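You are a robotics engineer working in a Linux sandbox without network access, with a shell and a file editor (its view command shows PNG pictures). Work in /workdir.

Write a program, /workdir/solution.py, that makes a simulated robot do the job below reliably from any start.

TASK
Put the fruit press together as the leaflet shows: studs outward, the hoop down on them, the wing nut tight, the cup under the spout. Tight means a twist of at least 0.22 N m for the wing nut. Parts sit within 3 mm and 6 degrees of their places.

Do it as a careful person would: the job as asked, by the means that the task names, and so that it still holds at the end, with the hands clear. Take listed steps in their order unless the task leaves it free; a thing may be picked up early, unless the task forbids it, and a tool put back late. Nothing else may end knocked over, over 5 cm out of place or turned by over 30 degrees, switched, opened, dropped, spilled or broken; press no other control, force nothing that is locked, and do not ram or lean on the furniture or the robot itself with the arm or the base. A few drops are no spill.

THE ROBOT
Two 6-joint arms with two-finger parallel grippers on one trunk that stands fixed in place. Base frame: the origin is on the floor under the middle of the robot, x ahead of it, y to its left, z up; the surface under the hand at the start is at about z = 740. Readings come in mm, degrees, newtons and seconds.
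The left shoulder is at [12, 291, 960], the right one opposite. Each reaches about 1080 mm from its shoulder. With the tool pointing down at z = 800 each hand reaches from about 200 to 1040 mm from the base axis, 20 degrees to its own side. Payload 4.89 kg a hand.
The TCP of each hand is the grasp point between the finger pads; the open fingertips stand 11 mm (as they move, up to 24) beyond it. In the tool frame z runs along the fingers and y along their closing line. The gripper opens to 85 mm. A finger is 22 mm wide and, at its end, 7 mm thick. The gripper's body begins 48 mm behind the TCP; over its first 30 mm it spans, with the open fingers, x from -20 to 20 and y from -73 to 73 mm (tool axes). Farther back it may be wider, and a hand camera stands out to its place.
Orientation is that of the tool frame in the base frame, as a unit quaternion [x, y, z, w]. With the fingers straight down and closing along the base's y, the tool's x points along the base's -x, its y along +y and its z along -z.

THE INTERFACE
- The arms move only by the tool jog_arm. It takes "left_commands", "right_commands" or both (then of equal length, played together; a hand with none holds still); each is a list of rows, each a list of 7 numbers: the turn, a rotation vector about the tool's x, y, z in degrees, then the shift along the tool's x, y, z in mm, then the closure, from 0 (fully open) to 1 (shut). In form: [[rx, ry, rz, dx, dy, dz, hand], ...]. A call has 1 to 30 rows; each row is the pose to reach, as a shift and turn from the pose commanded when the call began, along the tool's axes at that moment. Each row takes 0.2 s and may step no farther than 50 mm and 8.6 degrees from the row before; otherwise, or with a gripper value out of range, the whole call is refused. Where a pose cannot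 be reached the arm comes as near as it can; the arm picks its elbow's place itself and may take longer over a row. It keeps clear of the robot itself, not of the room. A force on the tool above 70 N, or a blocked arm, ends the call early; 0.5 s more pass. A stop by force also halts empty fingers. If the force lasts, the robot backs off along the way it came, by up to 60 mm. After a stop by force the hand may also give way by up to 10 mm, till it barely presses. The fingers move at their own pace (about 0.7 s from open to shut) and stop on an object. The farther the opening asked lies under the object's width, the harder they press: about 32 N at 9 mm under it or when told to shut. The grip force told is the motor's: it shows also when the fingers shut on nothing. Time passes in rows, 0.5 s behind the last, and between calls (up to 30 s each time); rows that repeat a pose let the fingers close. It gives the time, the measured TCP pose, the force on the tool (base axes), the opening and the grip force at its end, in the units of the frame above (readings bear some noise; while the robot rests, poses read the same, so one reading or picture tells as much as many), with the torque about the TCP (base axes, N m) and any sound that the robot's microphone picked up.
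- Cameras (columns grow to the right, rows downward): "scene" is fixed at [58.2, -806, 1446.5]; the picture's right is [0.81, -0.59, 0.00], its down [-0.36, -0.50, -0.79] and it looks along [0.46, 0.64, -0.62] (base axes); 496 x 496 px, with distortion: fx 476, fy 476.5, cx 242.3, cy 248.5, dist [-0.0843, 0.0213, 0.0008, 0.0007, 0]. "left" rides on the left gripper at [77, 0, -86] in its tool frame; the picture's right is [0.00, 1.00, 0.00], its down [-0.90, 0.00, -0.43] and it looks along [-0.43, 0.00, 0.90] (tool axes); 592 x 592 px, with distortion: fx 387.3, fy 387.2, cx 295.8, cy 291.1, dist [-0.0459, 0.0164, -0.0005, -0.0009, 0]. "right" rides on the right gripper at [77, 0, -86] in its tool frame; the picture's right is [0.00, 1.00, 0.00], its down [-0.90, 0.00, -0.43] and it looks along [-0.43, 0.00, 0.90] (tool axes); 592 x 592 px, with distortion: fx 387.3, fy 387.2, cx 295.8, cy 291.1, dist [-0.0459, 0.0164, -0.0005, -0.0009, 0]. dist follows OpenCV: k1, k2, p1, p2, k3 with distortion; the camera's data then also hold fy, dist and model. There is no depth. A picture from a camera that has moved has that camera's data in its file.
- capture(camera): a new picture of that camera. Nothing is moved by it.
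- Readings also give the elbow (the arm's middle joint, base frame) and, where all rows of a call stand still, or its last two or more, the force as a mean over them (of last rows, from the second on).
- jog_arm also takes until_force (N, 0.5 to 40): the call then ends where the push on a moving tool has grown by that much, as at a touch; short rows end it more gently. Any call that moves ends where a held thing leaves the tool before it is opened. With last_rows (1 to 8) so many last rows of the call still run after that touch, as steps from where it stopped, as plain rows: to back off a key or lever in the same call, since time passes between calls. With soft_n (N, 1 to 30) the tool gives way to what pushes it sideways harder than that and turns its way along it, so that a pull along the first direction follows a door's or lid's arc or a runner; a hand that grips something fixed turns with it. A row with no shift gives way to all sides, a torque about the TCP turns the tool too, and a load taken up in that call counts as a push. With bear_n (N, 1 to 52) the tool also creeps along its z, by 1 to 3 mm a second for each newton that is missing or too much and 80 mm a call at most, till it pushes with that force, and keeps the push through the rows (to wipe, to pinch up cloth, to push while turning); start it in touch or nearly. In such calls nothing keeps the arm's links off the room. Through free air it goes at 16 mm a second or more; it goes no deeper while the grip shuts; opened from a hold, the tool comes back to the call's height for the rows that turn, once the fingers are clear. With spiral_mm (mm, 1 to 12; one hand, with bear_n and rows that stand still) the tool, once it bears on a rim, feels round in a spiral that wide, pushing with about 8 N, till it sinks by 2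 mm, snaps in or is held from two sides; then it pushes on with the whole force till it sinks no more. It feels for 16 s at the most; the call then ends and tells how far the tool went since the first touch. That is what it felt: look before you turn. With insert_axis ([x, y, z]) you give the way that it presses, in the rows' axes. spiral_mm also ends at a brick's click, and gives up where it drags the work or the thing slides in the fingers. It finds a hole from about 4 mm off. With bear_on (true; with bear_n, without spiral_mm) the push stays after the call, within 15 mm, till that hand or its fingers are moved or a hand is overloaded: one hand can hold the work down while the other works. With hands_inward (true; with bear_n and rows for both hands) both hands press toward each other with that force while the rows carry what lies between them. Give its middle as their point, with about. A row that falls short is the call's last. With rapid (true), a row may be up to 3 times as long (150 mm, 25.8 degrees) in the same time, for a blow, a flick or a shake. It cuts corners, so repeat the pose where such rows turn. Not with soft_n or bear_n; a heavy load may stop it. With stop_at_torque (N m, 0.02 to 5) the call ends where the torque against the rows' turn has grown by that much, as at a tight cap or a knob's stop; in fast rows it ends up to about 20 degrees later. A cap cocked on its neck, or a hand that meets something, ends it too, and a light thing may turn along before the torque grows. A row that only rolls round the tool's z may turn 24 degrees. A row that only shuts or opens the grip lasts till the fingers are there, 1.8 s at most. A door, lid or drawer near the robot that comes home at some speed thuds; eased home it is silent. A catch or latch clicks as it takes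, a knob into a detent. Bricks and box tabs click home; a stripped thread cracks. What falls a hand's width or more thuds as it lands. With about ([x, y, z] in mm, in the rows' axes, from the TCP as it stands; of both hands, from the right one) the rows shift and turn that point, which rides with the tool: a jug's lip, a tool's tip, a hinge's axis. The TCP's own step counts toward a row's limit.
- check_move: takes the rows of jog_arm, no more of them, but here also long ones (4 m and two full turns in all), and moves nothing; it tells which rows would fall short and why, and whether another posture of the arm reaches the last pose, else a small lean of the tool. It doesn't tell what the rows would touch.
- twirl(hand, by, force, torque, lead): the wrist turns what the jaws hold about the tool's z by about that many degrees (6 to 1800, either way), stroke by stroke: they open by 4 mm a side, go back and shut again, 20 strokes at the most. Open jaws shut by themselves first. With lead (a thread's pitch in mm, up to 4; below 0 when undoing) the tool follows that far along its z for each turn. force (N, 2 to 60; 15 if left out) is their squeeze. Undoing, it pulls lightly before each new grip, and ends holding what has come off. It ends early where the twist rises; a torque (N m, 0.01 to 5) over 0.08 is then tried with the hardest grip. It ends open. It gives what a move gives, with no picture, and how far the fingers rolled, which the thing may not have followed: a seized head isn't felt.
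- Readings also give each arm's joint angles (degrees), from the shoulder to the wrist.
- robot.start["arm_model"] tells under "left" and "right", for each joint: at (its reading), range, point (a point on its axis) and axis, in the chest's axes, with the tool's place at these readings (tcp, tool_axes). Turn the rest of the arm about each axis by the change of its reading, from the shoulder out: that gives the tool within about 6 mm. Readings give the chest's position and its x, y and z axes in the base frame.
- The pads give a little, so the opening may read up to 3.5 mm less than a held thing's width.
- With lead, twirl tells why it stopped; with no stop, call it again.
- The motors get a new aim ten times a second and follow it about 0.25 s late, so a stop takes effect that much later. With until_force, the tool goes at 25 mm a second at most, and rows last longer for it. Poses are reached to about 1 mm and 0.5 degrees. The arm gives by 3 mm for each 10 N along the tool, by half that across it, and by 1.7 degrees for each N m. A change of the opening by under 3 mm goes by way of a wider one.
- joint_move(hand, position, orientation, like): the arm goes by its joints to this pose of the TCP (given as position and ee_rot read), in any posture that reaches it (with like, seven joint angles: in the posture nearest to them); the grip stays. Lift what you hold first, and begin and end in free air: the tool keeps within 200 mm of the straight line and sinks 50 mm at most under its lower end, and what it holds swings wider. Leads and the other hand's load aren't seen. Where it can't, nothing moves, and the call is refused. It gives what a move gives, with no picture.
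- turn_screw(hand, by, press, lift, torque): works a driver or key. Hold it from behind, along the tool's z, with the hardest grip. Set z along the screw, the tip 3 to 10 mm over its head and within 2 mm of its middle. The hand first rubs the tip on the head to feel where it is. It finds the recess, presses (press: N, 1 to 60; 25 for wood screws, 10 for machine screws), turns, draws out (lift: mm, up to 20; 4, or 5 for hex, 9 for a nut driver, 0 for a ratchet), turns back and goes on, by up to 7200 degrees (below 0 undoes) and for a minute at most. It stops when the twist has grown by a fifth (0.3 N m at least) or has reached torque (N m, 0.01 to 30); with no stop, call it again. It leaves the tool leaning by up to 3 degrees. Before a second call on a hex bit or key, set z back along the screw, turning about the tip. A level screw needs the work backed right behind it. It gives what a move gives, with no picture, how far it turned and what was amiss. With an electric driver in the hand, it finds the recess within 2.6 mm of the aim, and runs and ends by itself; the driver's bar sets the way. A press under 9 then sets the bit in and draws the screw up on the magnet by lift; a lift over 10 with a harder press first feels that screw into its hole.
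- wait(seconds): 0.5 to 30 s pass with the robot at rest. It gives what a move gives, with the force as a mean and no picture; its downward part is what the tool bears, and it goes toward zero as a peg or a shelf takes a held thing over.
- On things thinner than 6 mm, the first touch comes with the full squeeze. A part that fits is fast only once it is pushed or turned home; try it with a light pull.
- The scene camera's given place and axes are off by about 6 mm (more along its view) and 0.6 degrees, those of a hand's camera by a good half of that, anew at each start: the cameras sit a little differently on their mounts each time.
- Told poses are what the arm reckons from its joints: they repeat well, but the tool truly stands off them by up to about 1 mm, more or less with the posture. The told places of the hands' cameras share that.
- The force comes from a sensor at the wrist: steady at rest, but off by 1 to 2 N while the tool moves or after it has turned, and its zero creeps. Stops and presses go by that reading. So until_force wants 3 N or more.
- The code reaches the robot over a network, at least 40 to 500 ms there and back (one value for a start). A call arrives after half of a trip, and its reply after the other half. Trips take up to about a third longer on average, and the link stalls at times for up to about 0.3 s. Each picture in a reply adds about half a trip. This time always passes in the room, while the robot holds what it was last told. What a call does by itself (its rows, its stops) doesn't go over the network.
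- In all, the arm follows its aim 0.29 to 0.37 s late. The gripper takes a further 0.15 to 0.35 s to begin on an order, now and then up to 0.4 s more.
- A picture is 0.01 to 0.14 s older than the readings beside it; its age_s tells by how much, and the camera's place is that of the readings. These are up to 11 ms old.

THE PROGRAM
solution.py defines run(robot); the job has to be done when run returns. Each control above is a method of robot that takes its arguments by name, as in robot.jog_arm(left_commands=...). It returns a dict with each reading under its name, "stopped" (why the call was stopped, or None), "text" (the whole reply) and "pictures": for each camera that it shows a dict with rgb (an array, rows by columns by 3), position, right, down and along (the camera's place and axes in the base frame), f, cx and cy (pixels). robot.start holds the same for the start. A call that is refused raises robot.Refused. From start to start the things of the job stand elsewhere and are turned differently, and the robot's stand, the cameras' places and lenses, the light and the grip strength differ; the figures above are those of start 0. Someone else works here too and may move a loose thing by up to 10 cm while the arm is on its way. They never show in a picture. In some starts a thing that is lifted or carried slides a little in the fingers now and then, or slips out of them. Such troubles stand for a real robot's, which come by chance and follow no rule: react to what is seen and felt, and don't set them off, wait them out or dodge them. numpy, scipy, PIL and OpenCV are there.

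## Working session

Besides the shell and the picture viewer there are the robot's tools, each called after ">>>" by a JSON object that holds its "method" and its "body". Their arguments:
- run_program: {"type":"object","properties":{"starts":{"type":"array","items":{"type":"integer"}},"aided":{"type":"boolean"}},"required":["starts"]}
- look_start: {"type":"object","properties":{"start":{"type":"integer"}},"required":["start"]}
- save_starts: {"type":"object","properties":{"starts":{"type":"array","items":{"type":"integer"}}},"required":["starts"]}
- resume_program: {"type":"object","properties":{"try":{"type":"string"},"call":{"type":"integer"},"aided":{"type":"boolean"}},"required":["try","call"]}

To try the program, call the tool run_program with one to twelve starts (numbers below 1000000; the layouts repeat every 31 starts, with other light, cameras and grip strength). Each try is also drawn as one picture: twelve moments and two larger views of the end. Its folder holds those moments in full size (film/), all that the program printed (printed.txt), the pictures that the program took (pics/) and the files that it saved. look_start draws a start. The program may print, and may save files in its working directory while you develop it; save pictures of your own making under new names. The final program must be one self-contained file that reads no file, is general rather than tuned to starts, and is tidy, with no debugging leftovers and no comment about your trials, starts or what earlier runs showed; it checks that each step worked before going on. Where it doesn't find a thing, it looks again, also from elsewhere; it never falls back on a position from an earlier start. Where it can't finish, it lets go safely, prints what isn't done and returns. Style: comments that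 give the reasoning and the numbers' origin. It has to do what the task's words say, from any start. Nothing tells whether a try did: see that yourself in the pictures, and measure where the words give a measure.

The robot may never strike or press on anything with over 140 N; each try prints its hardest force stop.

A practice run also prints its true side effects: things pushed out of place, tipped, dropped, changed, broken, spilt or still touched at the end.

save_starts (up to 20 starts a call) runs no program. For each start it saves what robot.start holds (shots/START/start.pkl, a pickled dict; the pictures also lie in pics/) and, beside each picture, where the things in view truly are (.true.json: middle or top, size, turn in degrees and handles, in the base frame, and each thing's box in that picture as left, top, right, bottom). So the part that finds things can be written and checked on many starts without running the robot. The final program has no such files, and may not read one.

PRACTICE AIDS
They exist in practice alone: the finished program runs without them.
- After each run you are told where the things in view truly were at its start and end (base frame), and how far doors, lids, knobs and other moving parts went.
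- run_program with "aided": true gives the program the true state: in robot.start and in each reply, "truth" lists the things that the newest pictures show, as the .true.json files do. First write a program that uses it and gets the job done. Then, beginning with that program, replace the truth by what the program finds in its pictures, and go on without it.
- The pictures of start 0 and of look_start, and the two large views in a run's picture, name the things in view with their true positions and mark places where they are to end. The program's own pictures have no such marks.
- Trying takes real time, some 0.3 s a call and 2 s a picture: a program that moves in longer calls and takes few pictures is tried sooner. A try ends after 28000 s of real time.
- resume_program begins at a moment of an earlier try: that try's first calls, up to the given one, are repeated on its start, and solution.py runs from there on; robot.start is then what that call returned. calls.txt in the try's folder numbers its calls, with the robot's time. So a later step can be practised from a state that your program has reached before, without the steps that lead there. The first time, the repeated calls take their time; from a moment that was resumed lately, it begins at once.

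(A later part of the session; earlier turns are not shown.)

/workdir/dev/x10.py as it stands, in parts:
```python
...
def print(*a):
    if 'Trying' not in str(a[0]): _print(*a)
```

>>> {"method": "run_program", "body": {"starts": [246,247,248,249,250,251,252,253,254,255]}}

```text
start 246: the program ran to its end; ended at 1174 s after 565 calls; force stops 0; side effects: none; picture: runs/039_start246/film.png
truly, at the start (base frame, mm): press base middle [719.0, -11.0, 825.0], turned -91.0 degrees; basket stave middle [449.0, 246.0, 789.0], turned 20.0 degrees; basket stave middle [632.0, 482.0, 789.0], turned -97.0 degrees; basket stave middle [807.0, 240.0, 789.0], turned 51.0 degrees; basket stave middle [607.0, 233.0, 789.0], turned 81.0 degrees; basket stave middle [430.0, 525.0, 789.0], turned -41.0 degrees; basket stave middle [483.0, 551.0, 789.0], turned 89.0 degrees; basket stave middle [636.0, 371.0, 747.0], turned 114.0 degrees; basket stave middle [702.0, 244.0, 789.0], turned -87.0 degrees; basket stave middle [738.0, 189.0, 789.0], turned -9.0 degrees; basket stave middle [665.0, 223.0, 789.0], turned 107.0 degrees; iron hoop middle [783.0, 395.0, 748.0], turned -100.0 degrees; half round board middle [470.0, -237.0, 754.0], turned 120.0 degrees; notched block middle [777.0, -210.0, 757.0], turned -90.0 degrees; plain block middle [741.0, -256.0, 757.0], turned -95.0 degrees; half round board middle [596.0, -286.0, 754.0], turned -85.0 degrees
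truly, at the end (base frame, mm): press base middle [719.0, -11.0, 825.0], turned -91.0 degrees; basket stave middle [744.0, -55.0, 853.0], turned 17.0 degrees; basket stave middle [789.0, 73.0, 853.0], turned 125.0 degrees; basket stave middle [694.0, -54.0, 853.0], turned -19.0 degrees; basket stave middle [695.0, 104.0, 853.0], turned -163.0 degrees; basket stave middle [747.0, 104.0, 853.0], turned 162.0 degrees; basket stave middle [787.0, -26.0, 853.0], turned 53.0 degrees; basket stave middle [803.0, 24.0, 853.0], turned 90.0 degrees; basket stave middle [652.0, -23.0, 853.0], turned -55.0 degrees; basket stave middle [653.0, 74.0, 853.0], turned -127.0 degrees; basket stave middle [637.0, 26.0, 853.0], turned -90.0 degrees; iron hoop middle [721.0, 25.0, 878.0], turned -137.0 degrees; half round board middle [681.0, 25.0, 818.0], turned 89.0 degrees; notched block middle [720.0, -3.0, 835.0], turned -91.0 degrees; plain block middle [692.0, 24.0, 861.0], turned 1.0 degrees; half round board middle [758.0, 24.0, 818.0], turned -91.0 degrees
Trying again: the left arm stopped short: stopped in row 8 (left hand): the held thing left the tool; the commanded pose is now the measured one.
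The press is put together.

start 247: the program ran to its end; ended at 1343 s after 610 calls; force stops 0; side effects: none; picture: runs/039_start247/film.png
truly, at the start (base frame, mm): press base middle [781.0, -68.0, 825.0], turned -82.0 degrees; basket stave middle [677.0, 514.0, 789.0], turned -98.0 degrees; basket stave middle [711.0, 193.0, 789.0], turned 172.0 degrees; basket stave middle [777.0, 192.0, 789.0], turned -33.0 degrees; basket stave middle [612.0, 353.0, 799.0], turned -81.0 degrees; basket stave middle [731.0, 324.0, 789.0], turned -51.0 degrees; basket stave middle [709.0, 375.0, 789.0], turned 169.0 degrees; basket stave middle [873.0, 157.0, 789.0], turned -101.0 degrees; basket stave middle [528.0, 224.0, 789.0], turned -22.0 degrees; basket stave middle [678.0, 455.0, 789.0], turned -175.0 degrees; basket stave middle [529.0, 154.0, 789.0], turned 1.0 degrees; iron hoop middle [919.0, 335.0, 748.0], turned -4.0 degrees; half round board middle [586.0, -374.0, 754.0], turned -111.0 degrees; notched block middle [842.0, -283.0, 757.0], turned 81.0 degrees; plain block middle [794.0, -370.0, 757.0], turned -78.0 degrees; half round board middle [688.0, -516.0, 754.0], turned -89.0 degrees
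truly, at the end (base frame, mm): press base middle [781.0, -68.0, 825.0], turned -82.0 degrees; basket stave middle [858.0, -20.0, 853.0], turned 98.0 degrees; basket stave middle [762.0, -115.0, 853.0], turned -10.0 degrees; basket stave middle [716.0, -90.0, 853.0], turned -47.0 degrees; basket stave middle [790.0, 50.0, 853.0], turned 170.0 degrees; basket stave middle [739.0, 43.0, 853.0], turned -153.0 degrees; basket stave middle [703.0, 7.0, 853.0], turned -118.0 degrees; basket stave middle [694.0, -44.0, 853.0], turned -82.0 degrees; basket stave middle [813.0, -107.0, 853.0], turned 27.0 degrees; basket stave middle [835.0, 27.0, 853.0], turned 134.0 degrees; basket stave middle [850.0, -71.0, 853.0], turned 62.0 degrees; iron hoop middle [777.0, -32.0, 878.0], turned -24.0 degrees; half round board middle [738.0, -38.0, 818.0], turned 99.0 degrees; notched block middle [781.0, -60.0, 835.0], turned 99.0 degrees; plain block middle [748.0, -37.0, 861.0], turned 10.0 degrees; half round board middle [813.0, -26.0, 818.0], turned -82.0 degrees
The press is put together.

start 248: the program ran to its end; ended at 1537 s after 671 calls; force stops 0; side effects: none; picture: runs/039_start248/film.png
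truly, at the start (base frame, mm): press base middle [593.0, -76.0, 825.0], turned -87.0 degrees; basket stave middle [357.0, 451.0, 789.0], turned -99.0 degrees; basket stave middle [471.0, 326.0, 789.0], turned 106.0 degrees; basket stave middle [505.0, 118.0, 789.0], turned -107.0 degrees; basket stave middle [610.0, 137.0, 789.0], turned 114.0 degrees; basket stave middle [369.0, 95.0, 789.0], turned 117.0 degrees; basket stave middle [412.0, 271.0, 799.0], turned 82.0 degrees; basket stave middle [418.0, 476.0, 789.0], turned -116.0 degrees; basket stave middle [550.0, 458.0, 789.0], turned 70.0 degrees; basket stave middle [558.0, 143.0, 789.0], turned 87.0 degrees; basket stave middle [492.0, 382.0, 789.0], turned 85.0 degrees; iron hoop middle [614.0, 289.0, 748.0], turned -91.0 degrees; half round board middle [356.0, -401.0, 754.0], turned 35.0 degrees; notched block middle [790.0, -361.0, 757.0], turned 26.0 degrees; plain block middle [609.0, -321.0, 757.0], turned -130.0 degrees; half round board middle [499.0, -365.0, 754.0], turned -86.0 degrees
truly, at the end (base frame, mm): press base middle [593.0, -76.0, 825.0], turned -87.0 degrees; basket stave middle [656.0, 12.0, 853.0], turned 129.0 degrees; basket stave middle [613.0, 40.0, 853.0], turned 165.0 degrees; basket stave middle [522.0, 6.0, 853.0], turned -123.0 degrees; basket stave middle [562.0, 38.0, 853.0], turned -159.0 degrees; basket stave middle [526.0, -92.0, 853.0], turned -51.0 degrees; basket stave middle [570.0, -120.0, 853.0], turned -15.0 degrees; basket stave middle [675.0, -37.0, 853.0], turned 93.0 degrees; basket stave middle [661.0, -86.0, 853.0], turned 57.0 degrees; basket stave middle [508.0, -44.0, 853.0], turned -87.0 degrees; basket stave middle [620.0, -118.0, 853.0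], turned 21.0 degrees; iron hoop middle [591.0, -38.0, 878.0], turned 21.0 degrees; half round board middle [552.0, -42.0, 818.0], turned 93.0 degrees; notched block middle [589.0, -12.0, 835.0], turned 94.0 degrees; plain block middle [564.0, -42.0, 861.0], turned 4.0 degrees; half round board middle [628.0, -37.0, 818.0], turned -87.0 degrees
Trying again: the cup does not sit right.
Trying again: the cup has shifted in the hand.
Trying again: the right arm stopped short: stopped in row 2 (right hand): the held thing left the tool; the commanded pose is now the measured one.
The press is put together.

start 249: the program ran to its end; ended at 1448 s after 699 calls; force stops 0; side effects: none; picture: runs/039_start249/film.png
truly, at the start (base frame, mm): press base middle [765.0, -31.0, 825.0], turned -91.0 degrees; basket stave middle [530.0, 322.0, 789.0], turned 127.0 degrees; basket stave middle [716.0, 400.0, 789.0], turned 106.0 degrees; basket stave middle [541.0, 111.0, 789.0], turned -33.0 degrees; basket stave middle [610.0, 310.0, 800.0], turned -180.0 degrees; basket stave middle [615.0, 366.0, 799.0], turned 122.0 degrees; basket stave middle [614.0, 464.0, 789.0], turned 173.0 degrees; basket stave middle [557.0, 451.0, 789.0], turned 176.0 degrees; basket stave middle [541.0, 237.0, 789.0], turned 169.0 degrees; basket stave middle [601.0, 104.0, 789.0], turned 164.0 degrees; basket stave middle [635.0, 165.0, 799.0], turned -90.0 degrees; iron hoop middle [851.0, 338.0, 748.0], turned 88.0 degrees; half round board middle [579.0, -357.0, 754.0], turned -87.0 degrees; notched block middle [835.0, -275.0, 757.0], turned 22.0 degrees; plain block middle [637.0, -563.0, 757.0], turned 144.0 degrees; half round board middle [698.0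, -317.0, 754.0], turned -124.0 degrees
truly, at the end (base frame, mm): press base middle [764.0, -31.0, 825.0], turned -91.0 degrees; basket stave middle [740.0, 84.0, 853.0], turned -163.0 degrees; basket stave middle [848.0, 4.0, 853.0], turned 90.0 degrees; basket stave middle [832.0, -45.0, 853.0], turned 54.0 degrees; basket stave middle [698.0, 54.0, 853.0], turned -126.0 degrees; basket stave middle [790.0, -75.0, 853.0], turned 17.0 degrees; basket stave middle [791.0, 84.0, 853.0], turned 162.0 degrees; basket stave middle [833.0, 53.0, 853.0], turned 126.0 degrees; basket stave middle [697.0, -44.0, 853.0], turned -54.0 degrees; basket stave middle [739.0, -75.0, 853.0], turned -19.0 degrees; basket stave middle [682.0, 6.0, 853.0], turned -90.0 degrees; iron hoop middle [765.0, 6.0, 878.0], turned 69.0 degrees; half round board middle [803.0, 5.0, 818.0], turned -91.0 degrees; notched block middle [764.0, 32.0, 835.0], turned -90.0 degrees; plain block middle [793.0, 5.0, 861.0], turned -179.0 degrees; half round board middle [726.0, 4.0, 818.0], turned 89.0 degrees
Trying again: a part is stuck in the rack.
Trying again: the stave is not where it was.
The press is put together.

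start 250: the program ran to its end; ended at 1520 s after 817 calls; force stops 0; side effects: none; picture: runs/039_start250/film.png
truly, at the start (base frame, mm): press base middle [613.0, -26.0, 825.0], turned -94.0 degrees; basket stave middle [437.0, 459.0, 789.0], turned -7.0 degrees; basket stave middle [498.0, 331.0, 789.0], turned -46.0 degrees; basket stave middle [319.0, 223.0, 789.0], turned 87.0 degrees; basket stave middle [564.0, 430.0, 789.0], turned 18.0 degrees; basket stave middle [369.0, -162.0, 789.0], turned -8.0 degrees; basket stave middle [509.0, 441.0, 789.0], turned -98.0 degrees; basket stave middle [464.0, 418.0, 789.0], turned 155.0 degrees; basket stave middle [340.0, 167.0, 789.0], turned -162.0 degrees; basket stave middle [515.0, 238.0, 789.0], turned 129.0 degrees; basket stave middle [513.0, 190.0, 789.0], turned 151.0 degrees; iron hoop middle [645.0, 261.0, 748.0], turned -176.0 degrees; half round board middle [388.0, -380.0, 754.0], turned -90.0 degrees; notched block middle [689.0, -261.0, 757.0], turned -135.0 degrees; plain block middle [613.0, -409.0, 757.0], turned 100.0 degrees; half round board middle [479.0, -480.0, 754.0], turned 78.0 degrees
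truly, at the end (base frame, mm): press base middle [613.0, -26.0, 825.0], turned -94.0 degrees; basket stave middle [637.0, -71.0, 853.0], turned 14.0 degrees; basket stave middle [686.0, 54.0, 853.0], turned 122.0 degrees; basket stave middle [647.0, 87.0, 853.0], turned 158.0 degrees; basket stave middle [585.0, -68.0, 853.0], turned -21.0 degrees; basket stave middle [680.0, -43.0, 853.0], turned 50.0 degrees; basket stave middle [551.0, 63.0, 853.0], turned -130.0 degrees; basket stave middle [698.0, 4.0, 853.0], turned 87.0 degrees; basket stave middle [595.0, 91.0, 853.0], turned -166.0 degrees; basket stave middle [545.0, -35.0, 853.0], turned -57.0 degrees; basket stave middle [532.0, 15.0, 853.0], turned -94.0 degrees; iron hoop middle [615.0, 11.0, 878.0], turned 162.0 degrees; half round board middle [655.0, 7.0, 818.0], turned -93.0 degrees; notched block middle [614.0, -18.0, 835.0], turned -94.0 degrees; plain block middle [587.0, 11.0, 861.0], turned 176.0 degrees; half round board middle [579.0, 14.0, 818.0], turned 86.0 degrees
Trying again: the right arm stopped short: stopped in row 1 (right hand): the held thing left the tool; the commanded pose is now the measured one.
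Trying again: the right arm stopped short: stopped in row 8 (right hand): the held thing left the tool; the commanded pose is now the measured one.
Trying again: the stave has shifted in the hand.
The press is put together.

start 251: the program ran to its end; ended at 1569 s after 689 calls; force stops 0; side effects: none; picture: runs/039_start251/film.png
truly, at the start (base frame, mm): press base middle [794.0, -71.0, 825.0], turned -92.0 degrees; basket stave middle [728.0, 203.0, 789.0], turned -73.0 degrees; basket stave middle [560.0, 97.0, 789.0], turned -10.0 degrees; basket stave middle [611.0, 371.0, 799.0], turned 78.0 degrees; basket stave middle [795.0, 410.0, 789.0], turned -140.0 degrees; basket stave middle [754.0, 464.0, 789.0], turned 34.0 degrees; basket stave middle [656.0, 450.0, 789.0], turned 90.0 degrees; basket stave middle [711.0, 140.0, 789.0], turned 56.0 degrees; basket stave middle [587.0, 451.0, 789.0], turned -92.0 degrees; basket stave middle [537.0, 209.0, 789.0], turned -136.0 degrees; basket stave middle [704.0, 377.0, 789.0], turned -41.0 degrees; iron hoop middle [864.0, 254.0, 748.0], turned 170.0 degrees; half round board middle [569.0, -384.0, 754.0], turned 91.0 degrees; notched block middle [825.0, -289.0, 757.0], turned -122.0 degrees; plain block middle [812.0, -386.0, 757.0], turned -124.0 degrees; half round board middle [676.0, -487.0, 754.0], turned 68.0 degrees
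truly, at the end (base frame, mm): press base middle [794.0, -71.0, 825.0], turned -92.0 degrees; basket stave middle [713.0, -32.0, 853.0], turned -92.0 degrees; basket stave middle [879.0, -39.0, 853.0], turned 88.0 degrees; basket stave middle [727.0, -82.0, 853.0], turned -56.0 degrees; basket stave middle [818.0, -116.0, 853.0], turned 16.0 degrees; basket stave middle [865.0, 11.0, 853.0], turned 123.0 degrees; basket stave middle [773.0, 44.0, 853.0], turned -164.0 degrees; basket stave middle [861.0, -87.0, 853.0], turned 51.0 degrees; basket stave middle [825.0, 43.0, 853.0], turned 160.0 degrees; basket stave middle [767.0, -113.0, 853.0], turned -21.0 degrees; basket stave middle [731.0, 16.0, 853.0], turned -128.0 degrees; iron hoop middle [796.0, -37.0, 878.0], turned 43.0 degrees; half round board middle [757.0, -34.0, 818.0], turned 87.0 degrees; notched block middle [796.0, -8.0, 835.0], turned -92.0 degrees; plain block middle [824.0, -36.0, 861.0], turned -180.0 degrees; half round board middle [835.0, -36.0, 818.0], turned -91.0 degrees
Trying again: the right arm stopped short: stopped in row 10 (right hand): the held thing left the tool; the commanded pose is now the measured one.
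Trying again: the plain block is not where it was.
Trying again: the right arm stopped short: stopped in row 20 (right hand): the held thing left the tool; the commanded pose is now the measured one.
Trying again: the right arm stopped short: stopped in row 13 (right hand): the held thing left the tool; the commanded pose is now the measured one.
Trying again: the left arm stopped short: stopped in row 9 (left hand): the held thing left the tool; the commanded pose is now the measured one.
The press is put together.

start 252: the program ran to its end; ended at 1532 s after 664 calls; force stops 0; side effects: none; picture: runs/039_start252/film.png
truly, at the start (base frame, mm): press base middle [789.0, 20.0, 825.0], turned -87.0 degrees; basket stave middle [619.0, 196.0, 789.0], turned 80.0 degrees; basket stave middle [528.0, 390.0, 789.0], turned -57.0 degrees; basket stave middle [561.0, 552.0, 789.0], turned 129.0 degrees; basket stave middle [881.0, 216.0, 789.0], turned -44.0 degrees; basket stave middle [834.0, 504.0, 789.0], turned -158.0 degrees; basket stave middle [629.0, 553.0, 789.0], turned -92.0 degrees; basket stave middle [712.0, 519.0, 789.0], turned -26.0 degrees; basket stave middle [538.0, 257.0, 789.0], turned 17.0 degrees; basket stave middle [781.0, 521.0, 789.0], turned -101.0 degrees; basket stave middle [696.0, 226.0, 789.0], turned 95.0 degrees; iron hoop middle [814.0, 365.0, 748.0], turned -88.0 degrees; half round board middle [566.0, -213.0, 754.0], turned 83.0 degrees; notched block middle [839.0, -202.0, 757.0], turned -65.0 degrees; plain block middle [885.0, -341.0, 757.0], turned 162.0 degrees; half round board middle [696.0, -267.0, 754.0], turned -67.0 degrees
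truly, at the end (base frame, mm): press base middle [789.0, 20.0, 825.0], turned -87.0 degrees; basket stave middle [857.0, 10.0, 853.0], turned 57.0 degrees; basket stave middle [766.0, -24.0, 853.0], turned -15.0 degrees; basket stave middle [853.0, 109.0, 853.0], turned 129.0 degrees; basket stave middle [705.0, 52.0, 853.0], turned -87.0 degrees; basket stave middle [809.0, 137.0, 853.0], turned 165.0 degrees; basket stave middle [817.0, -22.0, 853.0], turned 21.0 degrees; basket stave middle [871.0, 61.0, 853.0], turned 93.0 degrees; basket stave middle [723.0, 3.0, 853.0], turned -51.0 degrees; basket stave middle [758.0, 134.0, 853.0], turned -159.0 degrees; basket stave middle [718.0, 101.0, 853.0], turned -123.0 degrees; iron hoop middle [788.0, 57.0, 878.0], turned -13.0 degrees; half round board middle [826.0, 58.0, 818.0], turned -87.0 degrees; notched block middle [785.0, 84.0, 835.0], turned -87.0 degrees; plain block middle [759.0, 53.0, 861.0], turned -176.0 degrees; half round board middle [748.0, 53.0, 818.0], turned 93.0 degrees
Trying again: the right arm stopped short: stopped in row 18 (right hand): the held thing left the tool; the commanded pose is now the measured one.
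Trying again: the right arm stopped short: stopped in row 7 (right hand): the held thing left the tool; the commanded pose is now the measured one.
Trying again: the right arm stopped short: stopped in row 17 (right hand): the held thing left the tool; the commanded pose is now the measured one.
Trying again: the left arm stopped short: stopped in row 8 (left hand): the held thing left the tool; the commanded pose is now the measured one.
Trying again: the left arm stopped short: stopped in row 11 (left hand): the held thing left the tool; the commanded pose is now the measured one.
The press is put together.

start 253: the program ran to its end; ended at 1211 s after 585 calls; force stops 0; side effects: none; picture: runs/039_start253/film.png
truly, at the start (base frame, mm): press base middle [654.0, -131.0, 825.0], turned -94.0 degrees; basket stave middle [732.0, 90.0, 789.0], turned -22.0 degrees; basket stave middle [637.0, 317.0, 789.0], turned -154.0 degrees; basket stave middle [379.0, 127.0, 789.0], turned 48.0 degrees; basket stave middle [391.0, 273.0, 789.0], turned 77.0 degrees; basket stave middle [388.0, 74.0, 789.0], turned 103.0 degrees; basket stave middle [441.0, 394.0, 789.0], turned 49.0 degrees; basket stave middle [646.0, 129.0, 789.0], turned 46.0 degrees; basket stave middle [488.0, 205.0, 799.0], turned -89.0 degrees; basket stave middle [504.0, 388.0, 789.0], turned -120.0 degrees; basket stave middle [382.0, 197.0, 789.0], turned 5.0 degrees; iron hoop middle [771.0, 295.0, 748.0], turned 85.0 degrees; half round board middle [410.0, -429.0, 754.0], turned -96.0 degrees; notched block middle [458.0, -266.0, 757.0], turned -146.0 degrees; plain block middle [446.0, -594.0, 757.0], turned 96.0 degrees; half round board middle [514.0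, -442.0, 754.0], turned -93.0 degrees
truly, at the end (base frame, mm): press base middle [654.0, -131.0, 825.0], turned -94.0 degrees; basket stave middle [676.0, -177.0, 853.0], turned 14.0 degrees; basket stave middle [688.0, -18.0, 853.0], turned 159.0 degrees; basket stave middle [720.0, -149.0, 853.0], turned 50.0 degrees; basket stave middle [637.0, -15.0, 853.0], turned -167.0 degrees; basket stave middle [738.0, -102.0, 853.0], turned 86.0 degrees; basket stave middle [624.0, -172.0, 853.0], turned -23.0 degrees; basket stave middle [573.0, -90.0, 853.0], turned -95.0 degrees; basket stave middle [593.0, -42.0, 853.0], turned -130.0 degrees; basket stave middle [728.0, -52.0, 853.0], turned 122.0 degrees; basket stave middle [585.0, -140.0, 853.0], turned -58.0 degrees; iron hoop middle [658.0, -96.0, 878.0], turned 46.0 degrees; half round board middle [619.0, -93.0, 818.0], turned 85.0 degrees; notched block middle [655.0, -124.0, 835.0], turned -94.0 degrees; plain block middle [629.0, -94.0, 861.0], turned 176.0 degrees; half round board middle [695.0, -98.0, 818.0], turned -94.0 degrees
Trying again: the plain block is not where it was.
The press is put together.

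start 254: the program ran to its end; ended at 1627 s after 888 calls; force stops 0; side effects: none; picture: runs/039_start254/film.png
truly, at the start (base frame, mm): press base middle [911.0, -102.0, 825.0], turned -91.0 degrees; basket stave middle [805.0, 375.0, 789.0], turned -29.0 degrees; basket stave middle [979.0, 154.0, 789.0], turned -168.0 degrees; basket stave middle [665.0, 242.0, 789.0], turned -60.0 degrees; basket stave middle [713.0, 405.0, 789.0], turned 36.0 degrees; basket stave middle [679.0, 186.0, 789.0], turned 138.0 degrees; basket stave middle [830.0, 271.0, 789.0], turned 97.0 degrees; basket stave middle [676.0, 311.0, 789.0], turned -100.0 degrees; basket stave middle [890.0, 139.0, 789.0], turned 13.0 degrees; basket stave middle [756.0, 95.0, 799.0], turned -107.0 degrees; basket stave middle [795.0, 434.0, 789.0], turned -21.0 degrees; iron hoop middle [955.0, 305.0, 748.0], turned -179.0 degrees; half round board middle [796.0, -400.0, 754.0], turned -85.0 degrees; notched block middle [917.0, -506.0, 757.0], turned 74.0 degrees; plain block middle [801.0, -296.0, 757.0], turned 84.0 degrees; half round board middle [1062.0, -547.0, 754.0], turned -64.0 degrees
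truly, at the end (base frame, mm): press base middle [911.0, -102.0, 825.0], turned -91.0 degrees; basket stave middle [844.0, -113.0, 853.0], turned -55.0 degrees; basket stave middle [828.0, -65.0, 853.0], turned -91.0 degrees; basket stave middle [981.0, -19.0, 853.0], turned 125.0 degrees; basket stave middle [935.0, -145.0, 853.0], turned 17.0 degrees; basket stave middle [995.0, -68.0, 853.0], turned 89.0 degrees; basket stave middle [845.0, -16.0, 853.0], turned -127.0 degrees; basket stave middle [939.0, 13.0, 853.0], turned 161.0 degrees; basket stave middle [978.0, -117.0, 853.0], turned 52.0 degrees; basket stave middle [885.0, -145.0, 853.0], turned -19.0 degrees; basket stave middle [888.0, 13.0, 853.0], turned -163.0 degrees; iron hoop middle [912.0, -66.0, 878.0], turned 163.0 degrees; half round board middle [951.0, -66.0, 818.0], turned -91.0 degrees; notched block middle [911.0, -38.0, 835.0], turned 90.0 degrees; plain block middle [883.0, -66.0, 861.0], turned 1.0 degrees; half round board middle [873.0, -66.0, 818.0], turned 88.0 degrees
Trying again: the notched block is not where it was.
The press is put together.

start 255: the program ran to its end; ended at 1876 s after 826 calls; force stops 0; side effects: none; picture: runs/039_start255/film.png
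truly, at the start (base frame, mm): press base middle [770.0, 144.0, 825.0], turned -90.0 degrees; basket stave middle [542.0, 504.0, 789.0], turned -65.0 degrees; basket stave middle [736.0, 442.0, 752.0], turned 83.0 degrees; basket stave middle [661.0, 596.0, 789.0], turned -13.0 degrees; basket stave middle [799.0, 604.0, 789.0], turned -12.0 degrees; basket stave middle [543.0, 347.0, 789.0], turned -148.0 degrees; basket stave middle [633.0, 650.0, 789.0], turned -127.0 degrees; basket stave middle [808.0, 694.0, 789.0], turned 1.0 degrees; basket stave middle [526.0, 439.0, 789.0], turned 124.0 degrees; basket stave middle [698.0, 330.0, 789.0], turned 75.0 degrees; basket stave middle [762.0, 337.0, 789.0], turned -69.0 degrees; iron hoop middle [795.0, 465.0, 748.0], turned -90.0 degrees; half round board middle [571.0, -176.0, 754.0], turned 73.0 degrees; notched block middle [931.0, -52.0, 757.0], turned -75.0 degrees; plain block middle [887.0, -157.0, 757.0], turned -47.0 degrees; half round board middle [708.0, -170.0, 754.0], turned -114.0 degrees
truly, at the end (base frame, mm): press base middle [770.0, 144.0, 825.0], turned -90.0 degrees; basket stave middle [796.0, 259.0, 853.0], turned 162.0 degrees; basket stave middle [687.0, 180.0, 853.0], turned -90.0 degrees; basket stave middle [796.0, 100.0, 853.0], turned 18.0 degrees; basket stave middle [837.0, 131.0, 853.0], turned 54.0 degrees; basket stave middle [745.0, 259.0, 853.0], turned -162.0 degrees; basket stave middle [854.0, 179.0, 853.0], turned 90.0 degrees; basket stave middle [745.0, 100.0, 853.0], turned -18.0 degrees; basket stave middle [838.0, 229.0, 853.0], turned 126.0 degrees; basket stave middle [702.0, 229.0, 853.0], turned -126.0 degrees; basket stave middle [703.0, 131.0, 853.0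], turned -54.0 degrees; iron hoop middle [769.0, 180.0, 878.0], turned 163.0 degrees; half round board middle [731.0, 180.0, 818.0], turned 91.0 degrees; notched block middle [771.0, 152.0, 835.0], turned -90.0 degrees; plain block middle [798.0, 181.0, 861.0], turned 2.0 degrees; half round board middle [808.0, 181.0, 818.0], turned -89.0 degrees
Trying again: the left arm stopped short: stopped in row 19 (left hand): the held thing left the tool; the commanded pose is now the measured one.
Trying again: the left arm stopped short: stopped in row 8 (left hand): the held thing left the tool; the commanded pose is now the measured one.
Trying again: the left arm stopped short: stopped in row 11 (left hand): the held thing left the tool; the commanded pose is now the measured one.
Trying again: the left arm stopped short: stopped in row 11 (left hand): the held thing left the tool; the commanded pose is now the measured one.
The press is put together.
```

```bash
cd /workdir && cmp solution.py tmp/final_latest.py && cp solution.py tmp/final_039.py && ls runs/039_start248 runs/039_start248/film && python -c "
import cv2,glob
print(cv2.imread('runs/039_start248/film.png').shape)
for f in sorted(glob.glob('runs/039_start248/film/*')): print(f,cv2.imread(f).shape if f.endswith('png') else '')
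"
```

```text
runs/039_start248:
calls.txt
film
film.png
pics
printed.txt
solution.py

runs/039_start248/film:
00_0s.png
01_28s.png
02_85s.png
03_161s.png
04_256s.png
05_359s.png
06_558s.png
07_770s.png
08_950s.png
09_1112s.png
10_1372s.png
11_1537s.png
(1000, 1280, 3)
runs/039_start248/film/00_0s.png (400, 640, 3)
runs/039_start248/film/01_28s.png (400, 640, 3)
runs/039_start248/film/02_85s.png (400, 640, 3)
runs/039_start248/film/03_161s.png (400, 640, 3)
runs/039_start248/film/04_256s.png (400, 640, 3)
runs/039_start248/film/05_359s.png (400, 640, 3)
runs/039_start248/film/06_558s.png (400, 640, 3)
runs/039_start248/film/07_770s.png (400, 640, 3)
runs/039_start248/film/08_950s.png (400, 640, 3)
runs/039_start248/film/09_1112s.png (400, 640, 3)
runs/039_start248/film/10_1372s.png (400, 640, 3)
runs/039_start248/film/11_1537s.png (400, 640, 3)
```

View /workdir/runs/039_start248/film.png

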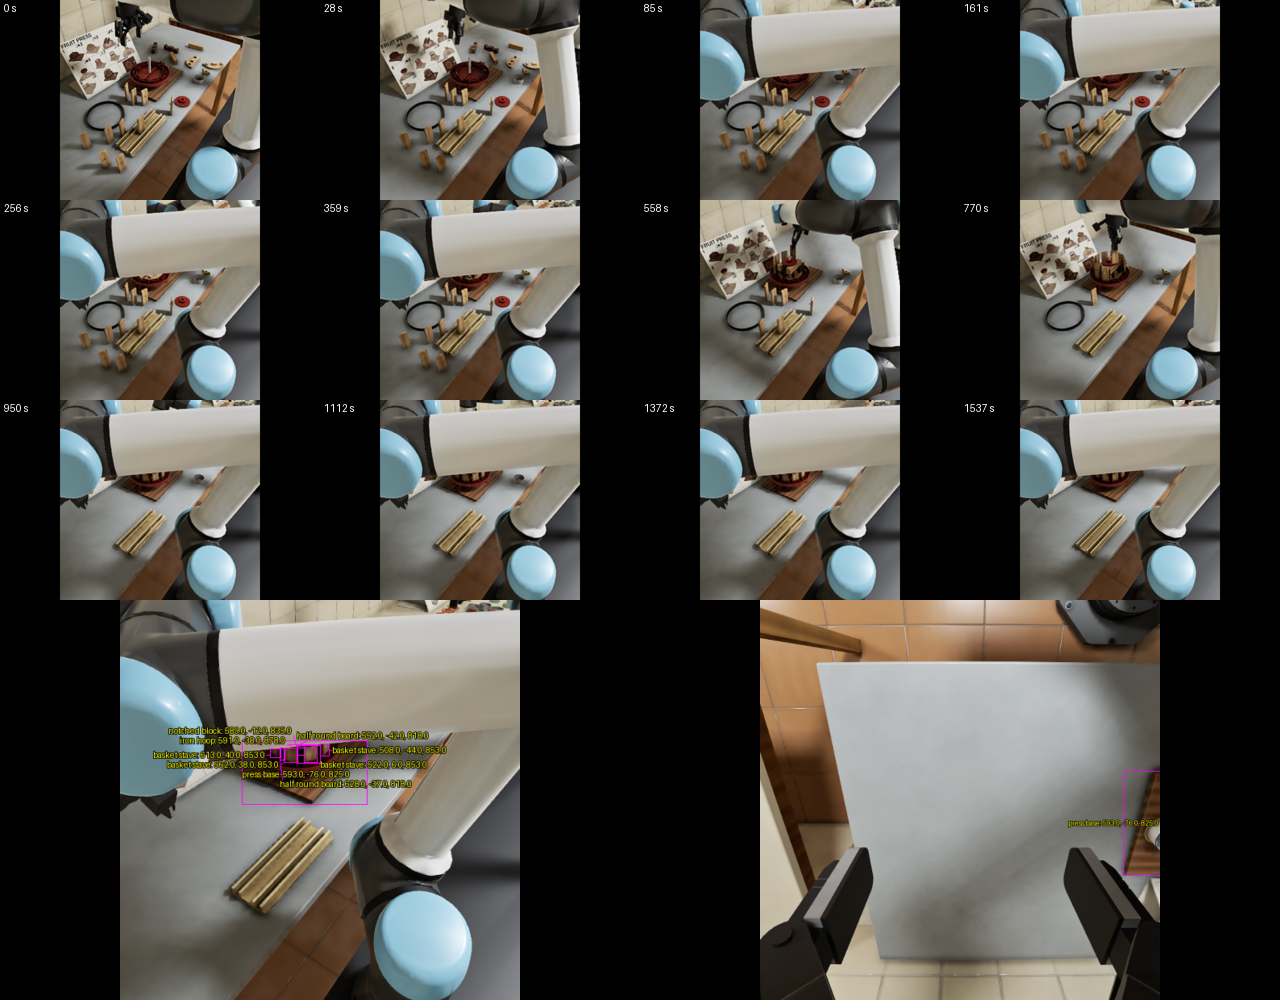

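```bash
cd /workdir && cat > dev/ends.py <<'E'
import cv2,glob,sys,os,numpy as np
ims=[]
for d in sorted(glob.glob(f'/workdir/runs/{sys.argv[1]}_start*')):
    f=sorted(glob.glob(d+'/pics/*.png'),key=lambda x:int(os.path.basename(x).split('_')[0]))[-int(sys.argv[2]) if len(sys.argv)>2 else -1]
    im=cv2.resize(cv2.imread(f)[::-1,::-1],(400,400),interpolation=cv2.INTER_AREA); im=(255*(im/255.)**.75).astype(np.uint8)
    cv2.putText(im,d[-3:]+' '+os.path.basename(f)[:-4],(5,18),0,.55,(0,255,255),2); ims.append(im)
while len(ims)%5: ims.append(ims[0]*0)
cv2.imwrite('/workdir/tmp/a.png',np.vstack([np.hstack(ims[i:i+5]) for i in range(0,len(ims),5)]))
E
python dev/ends.py 039
```

```text
(no output)
```

View /workdir/tmp/a.png

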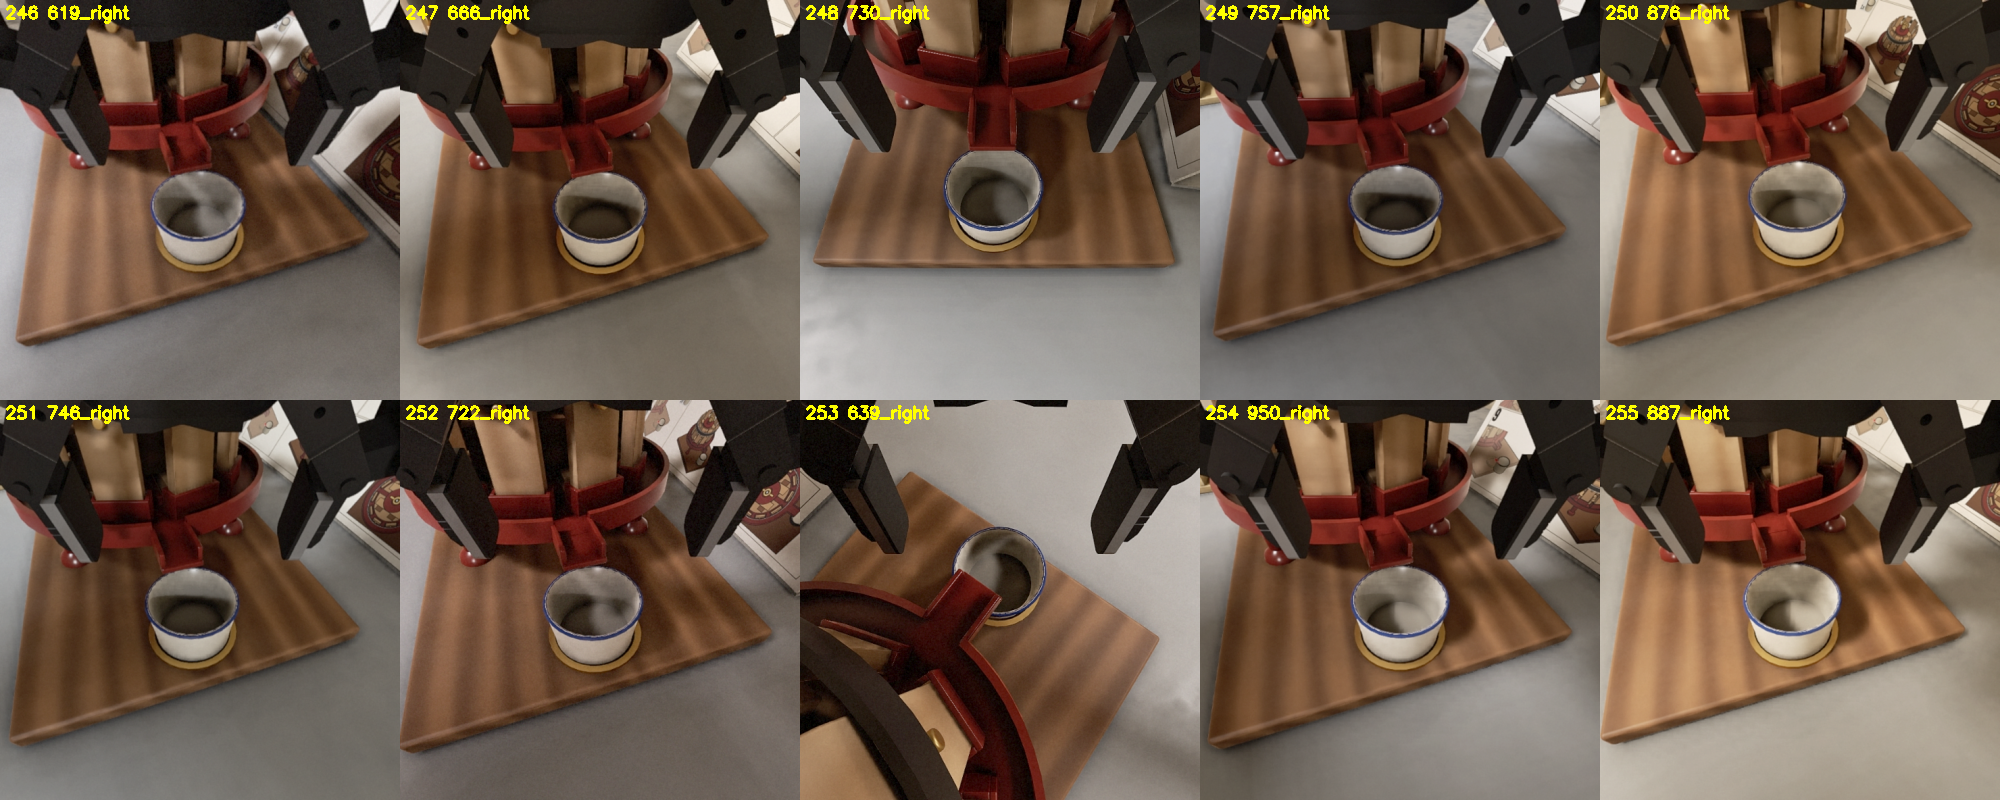

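```bash
cd /workdir && python dev/ends.py 039 4
```

```text
(no output)
```

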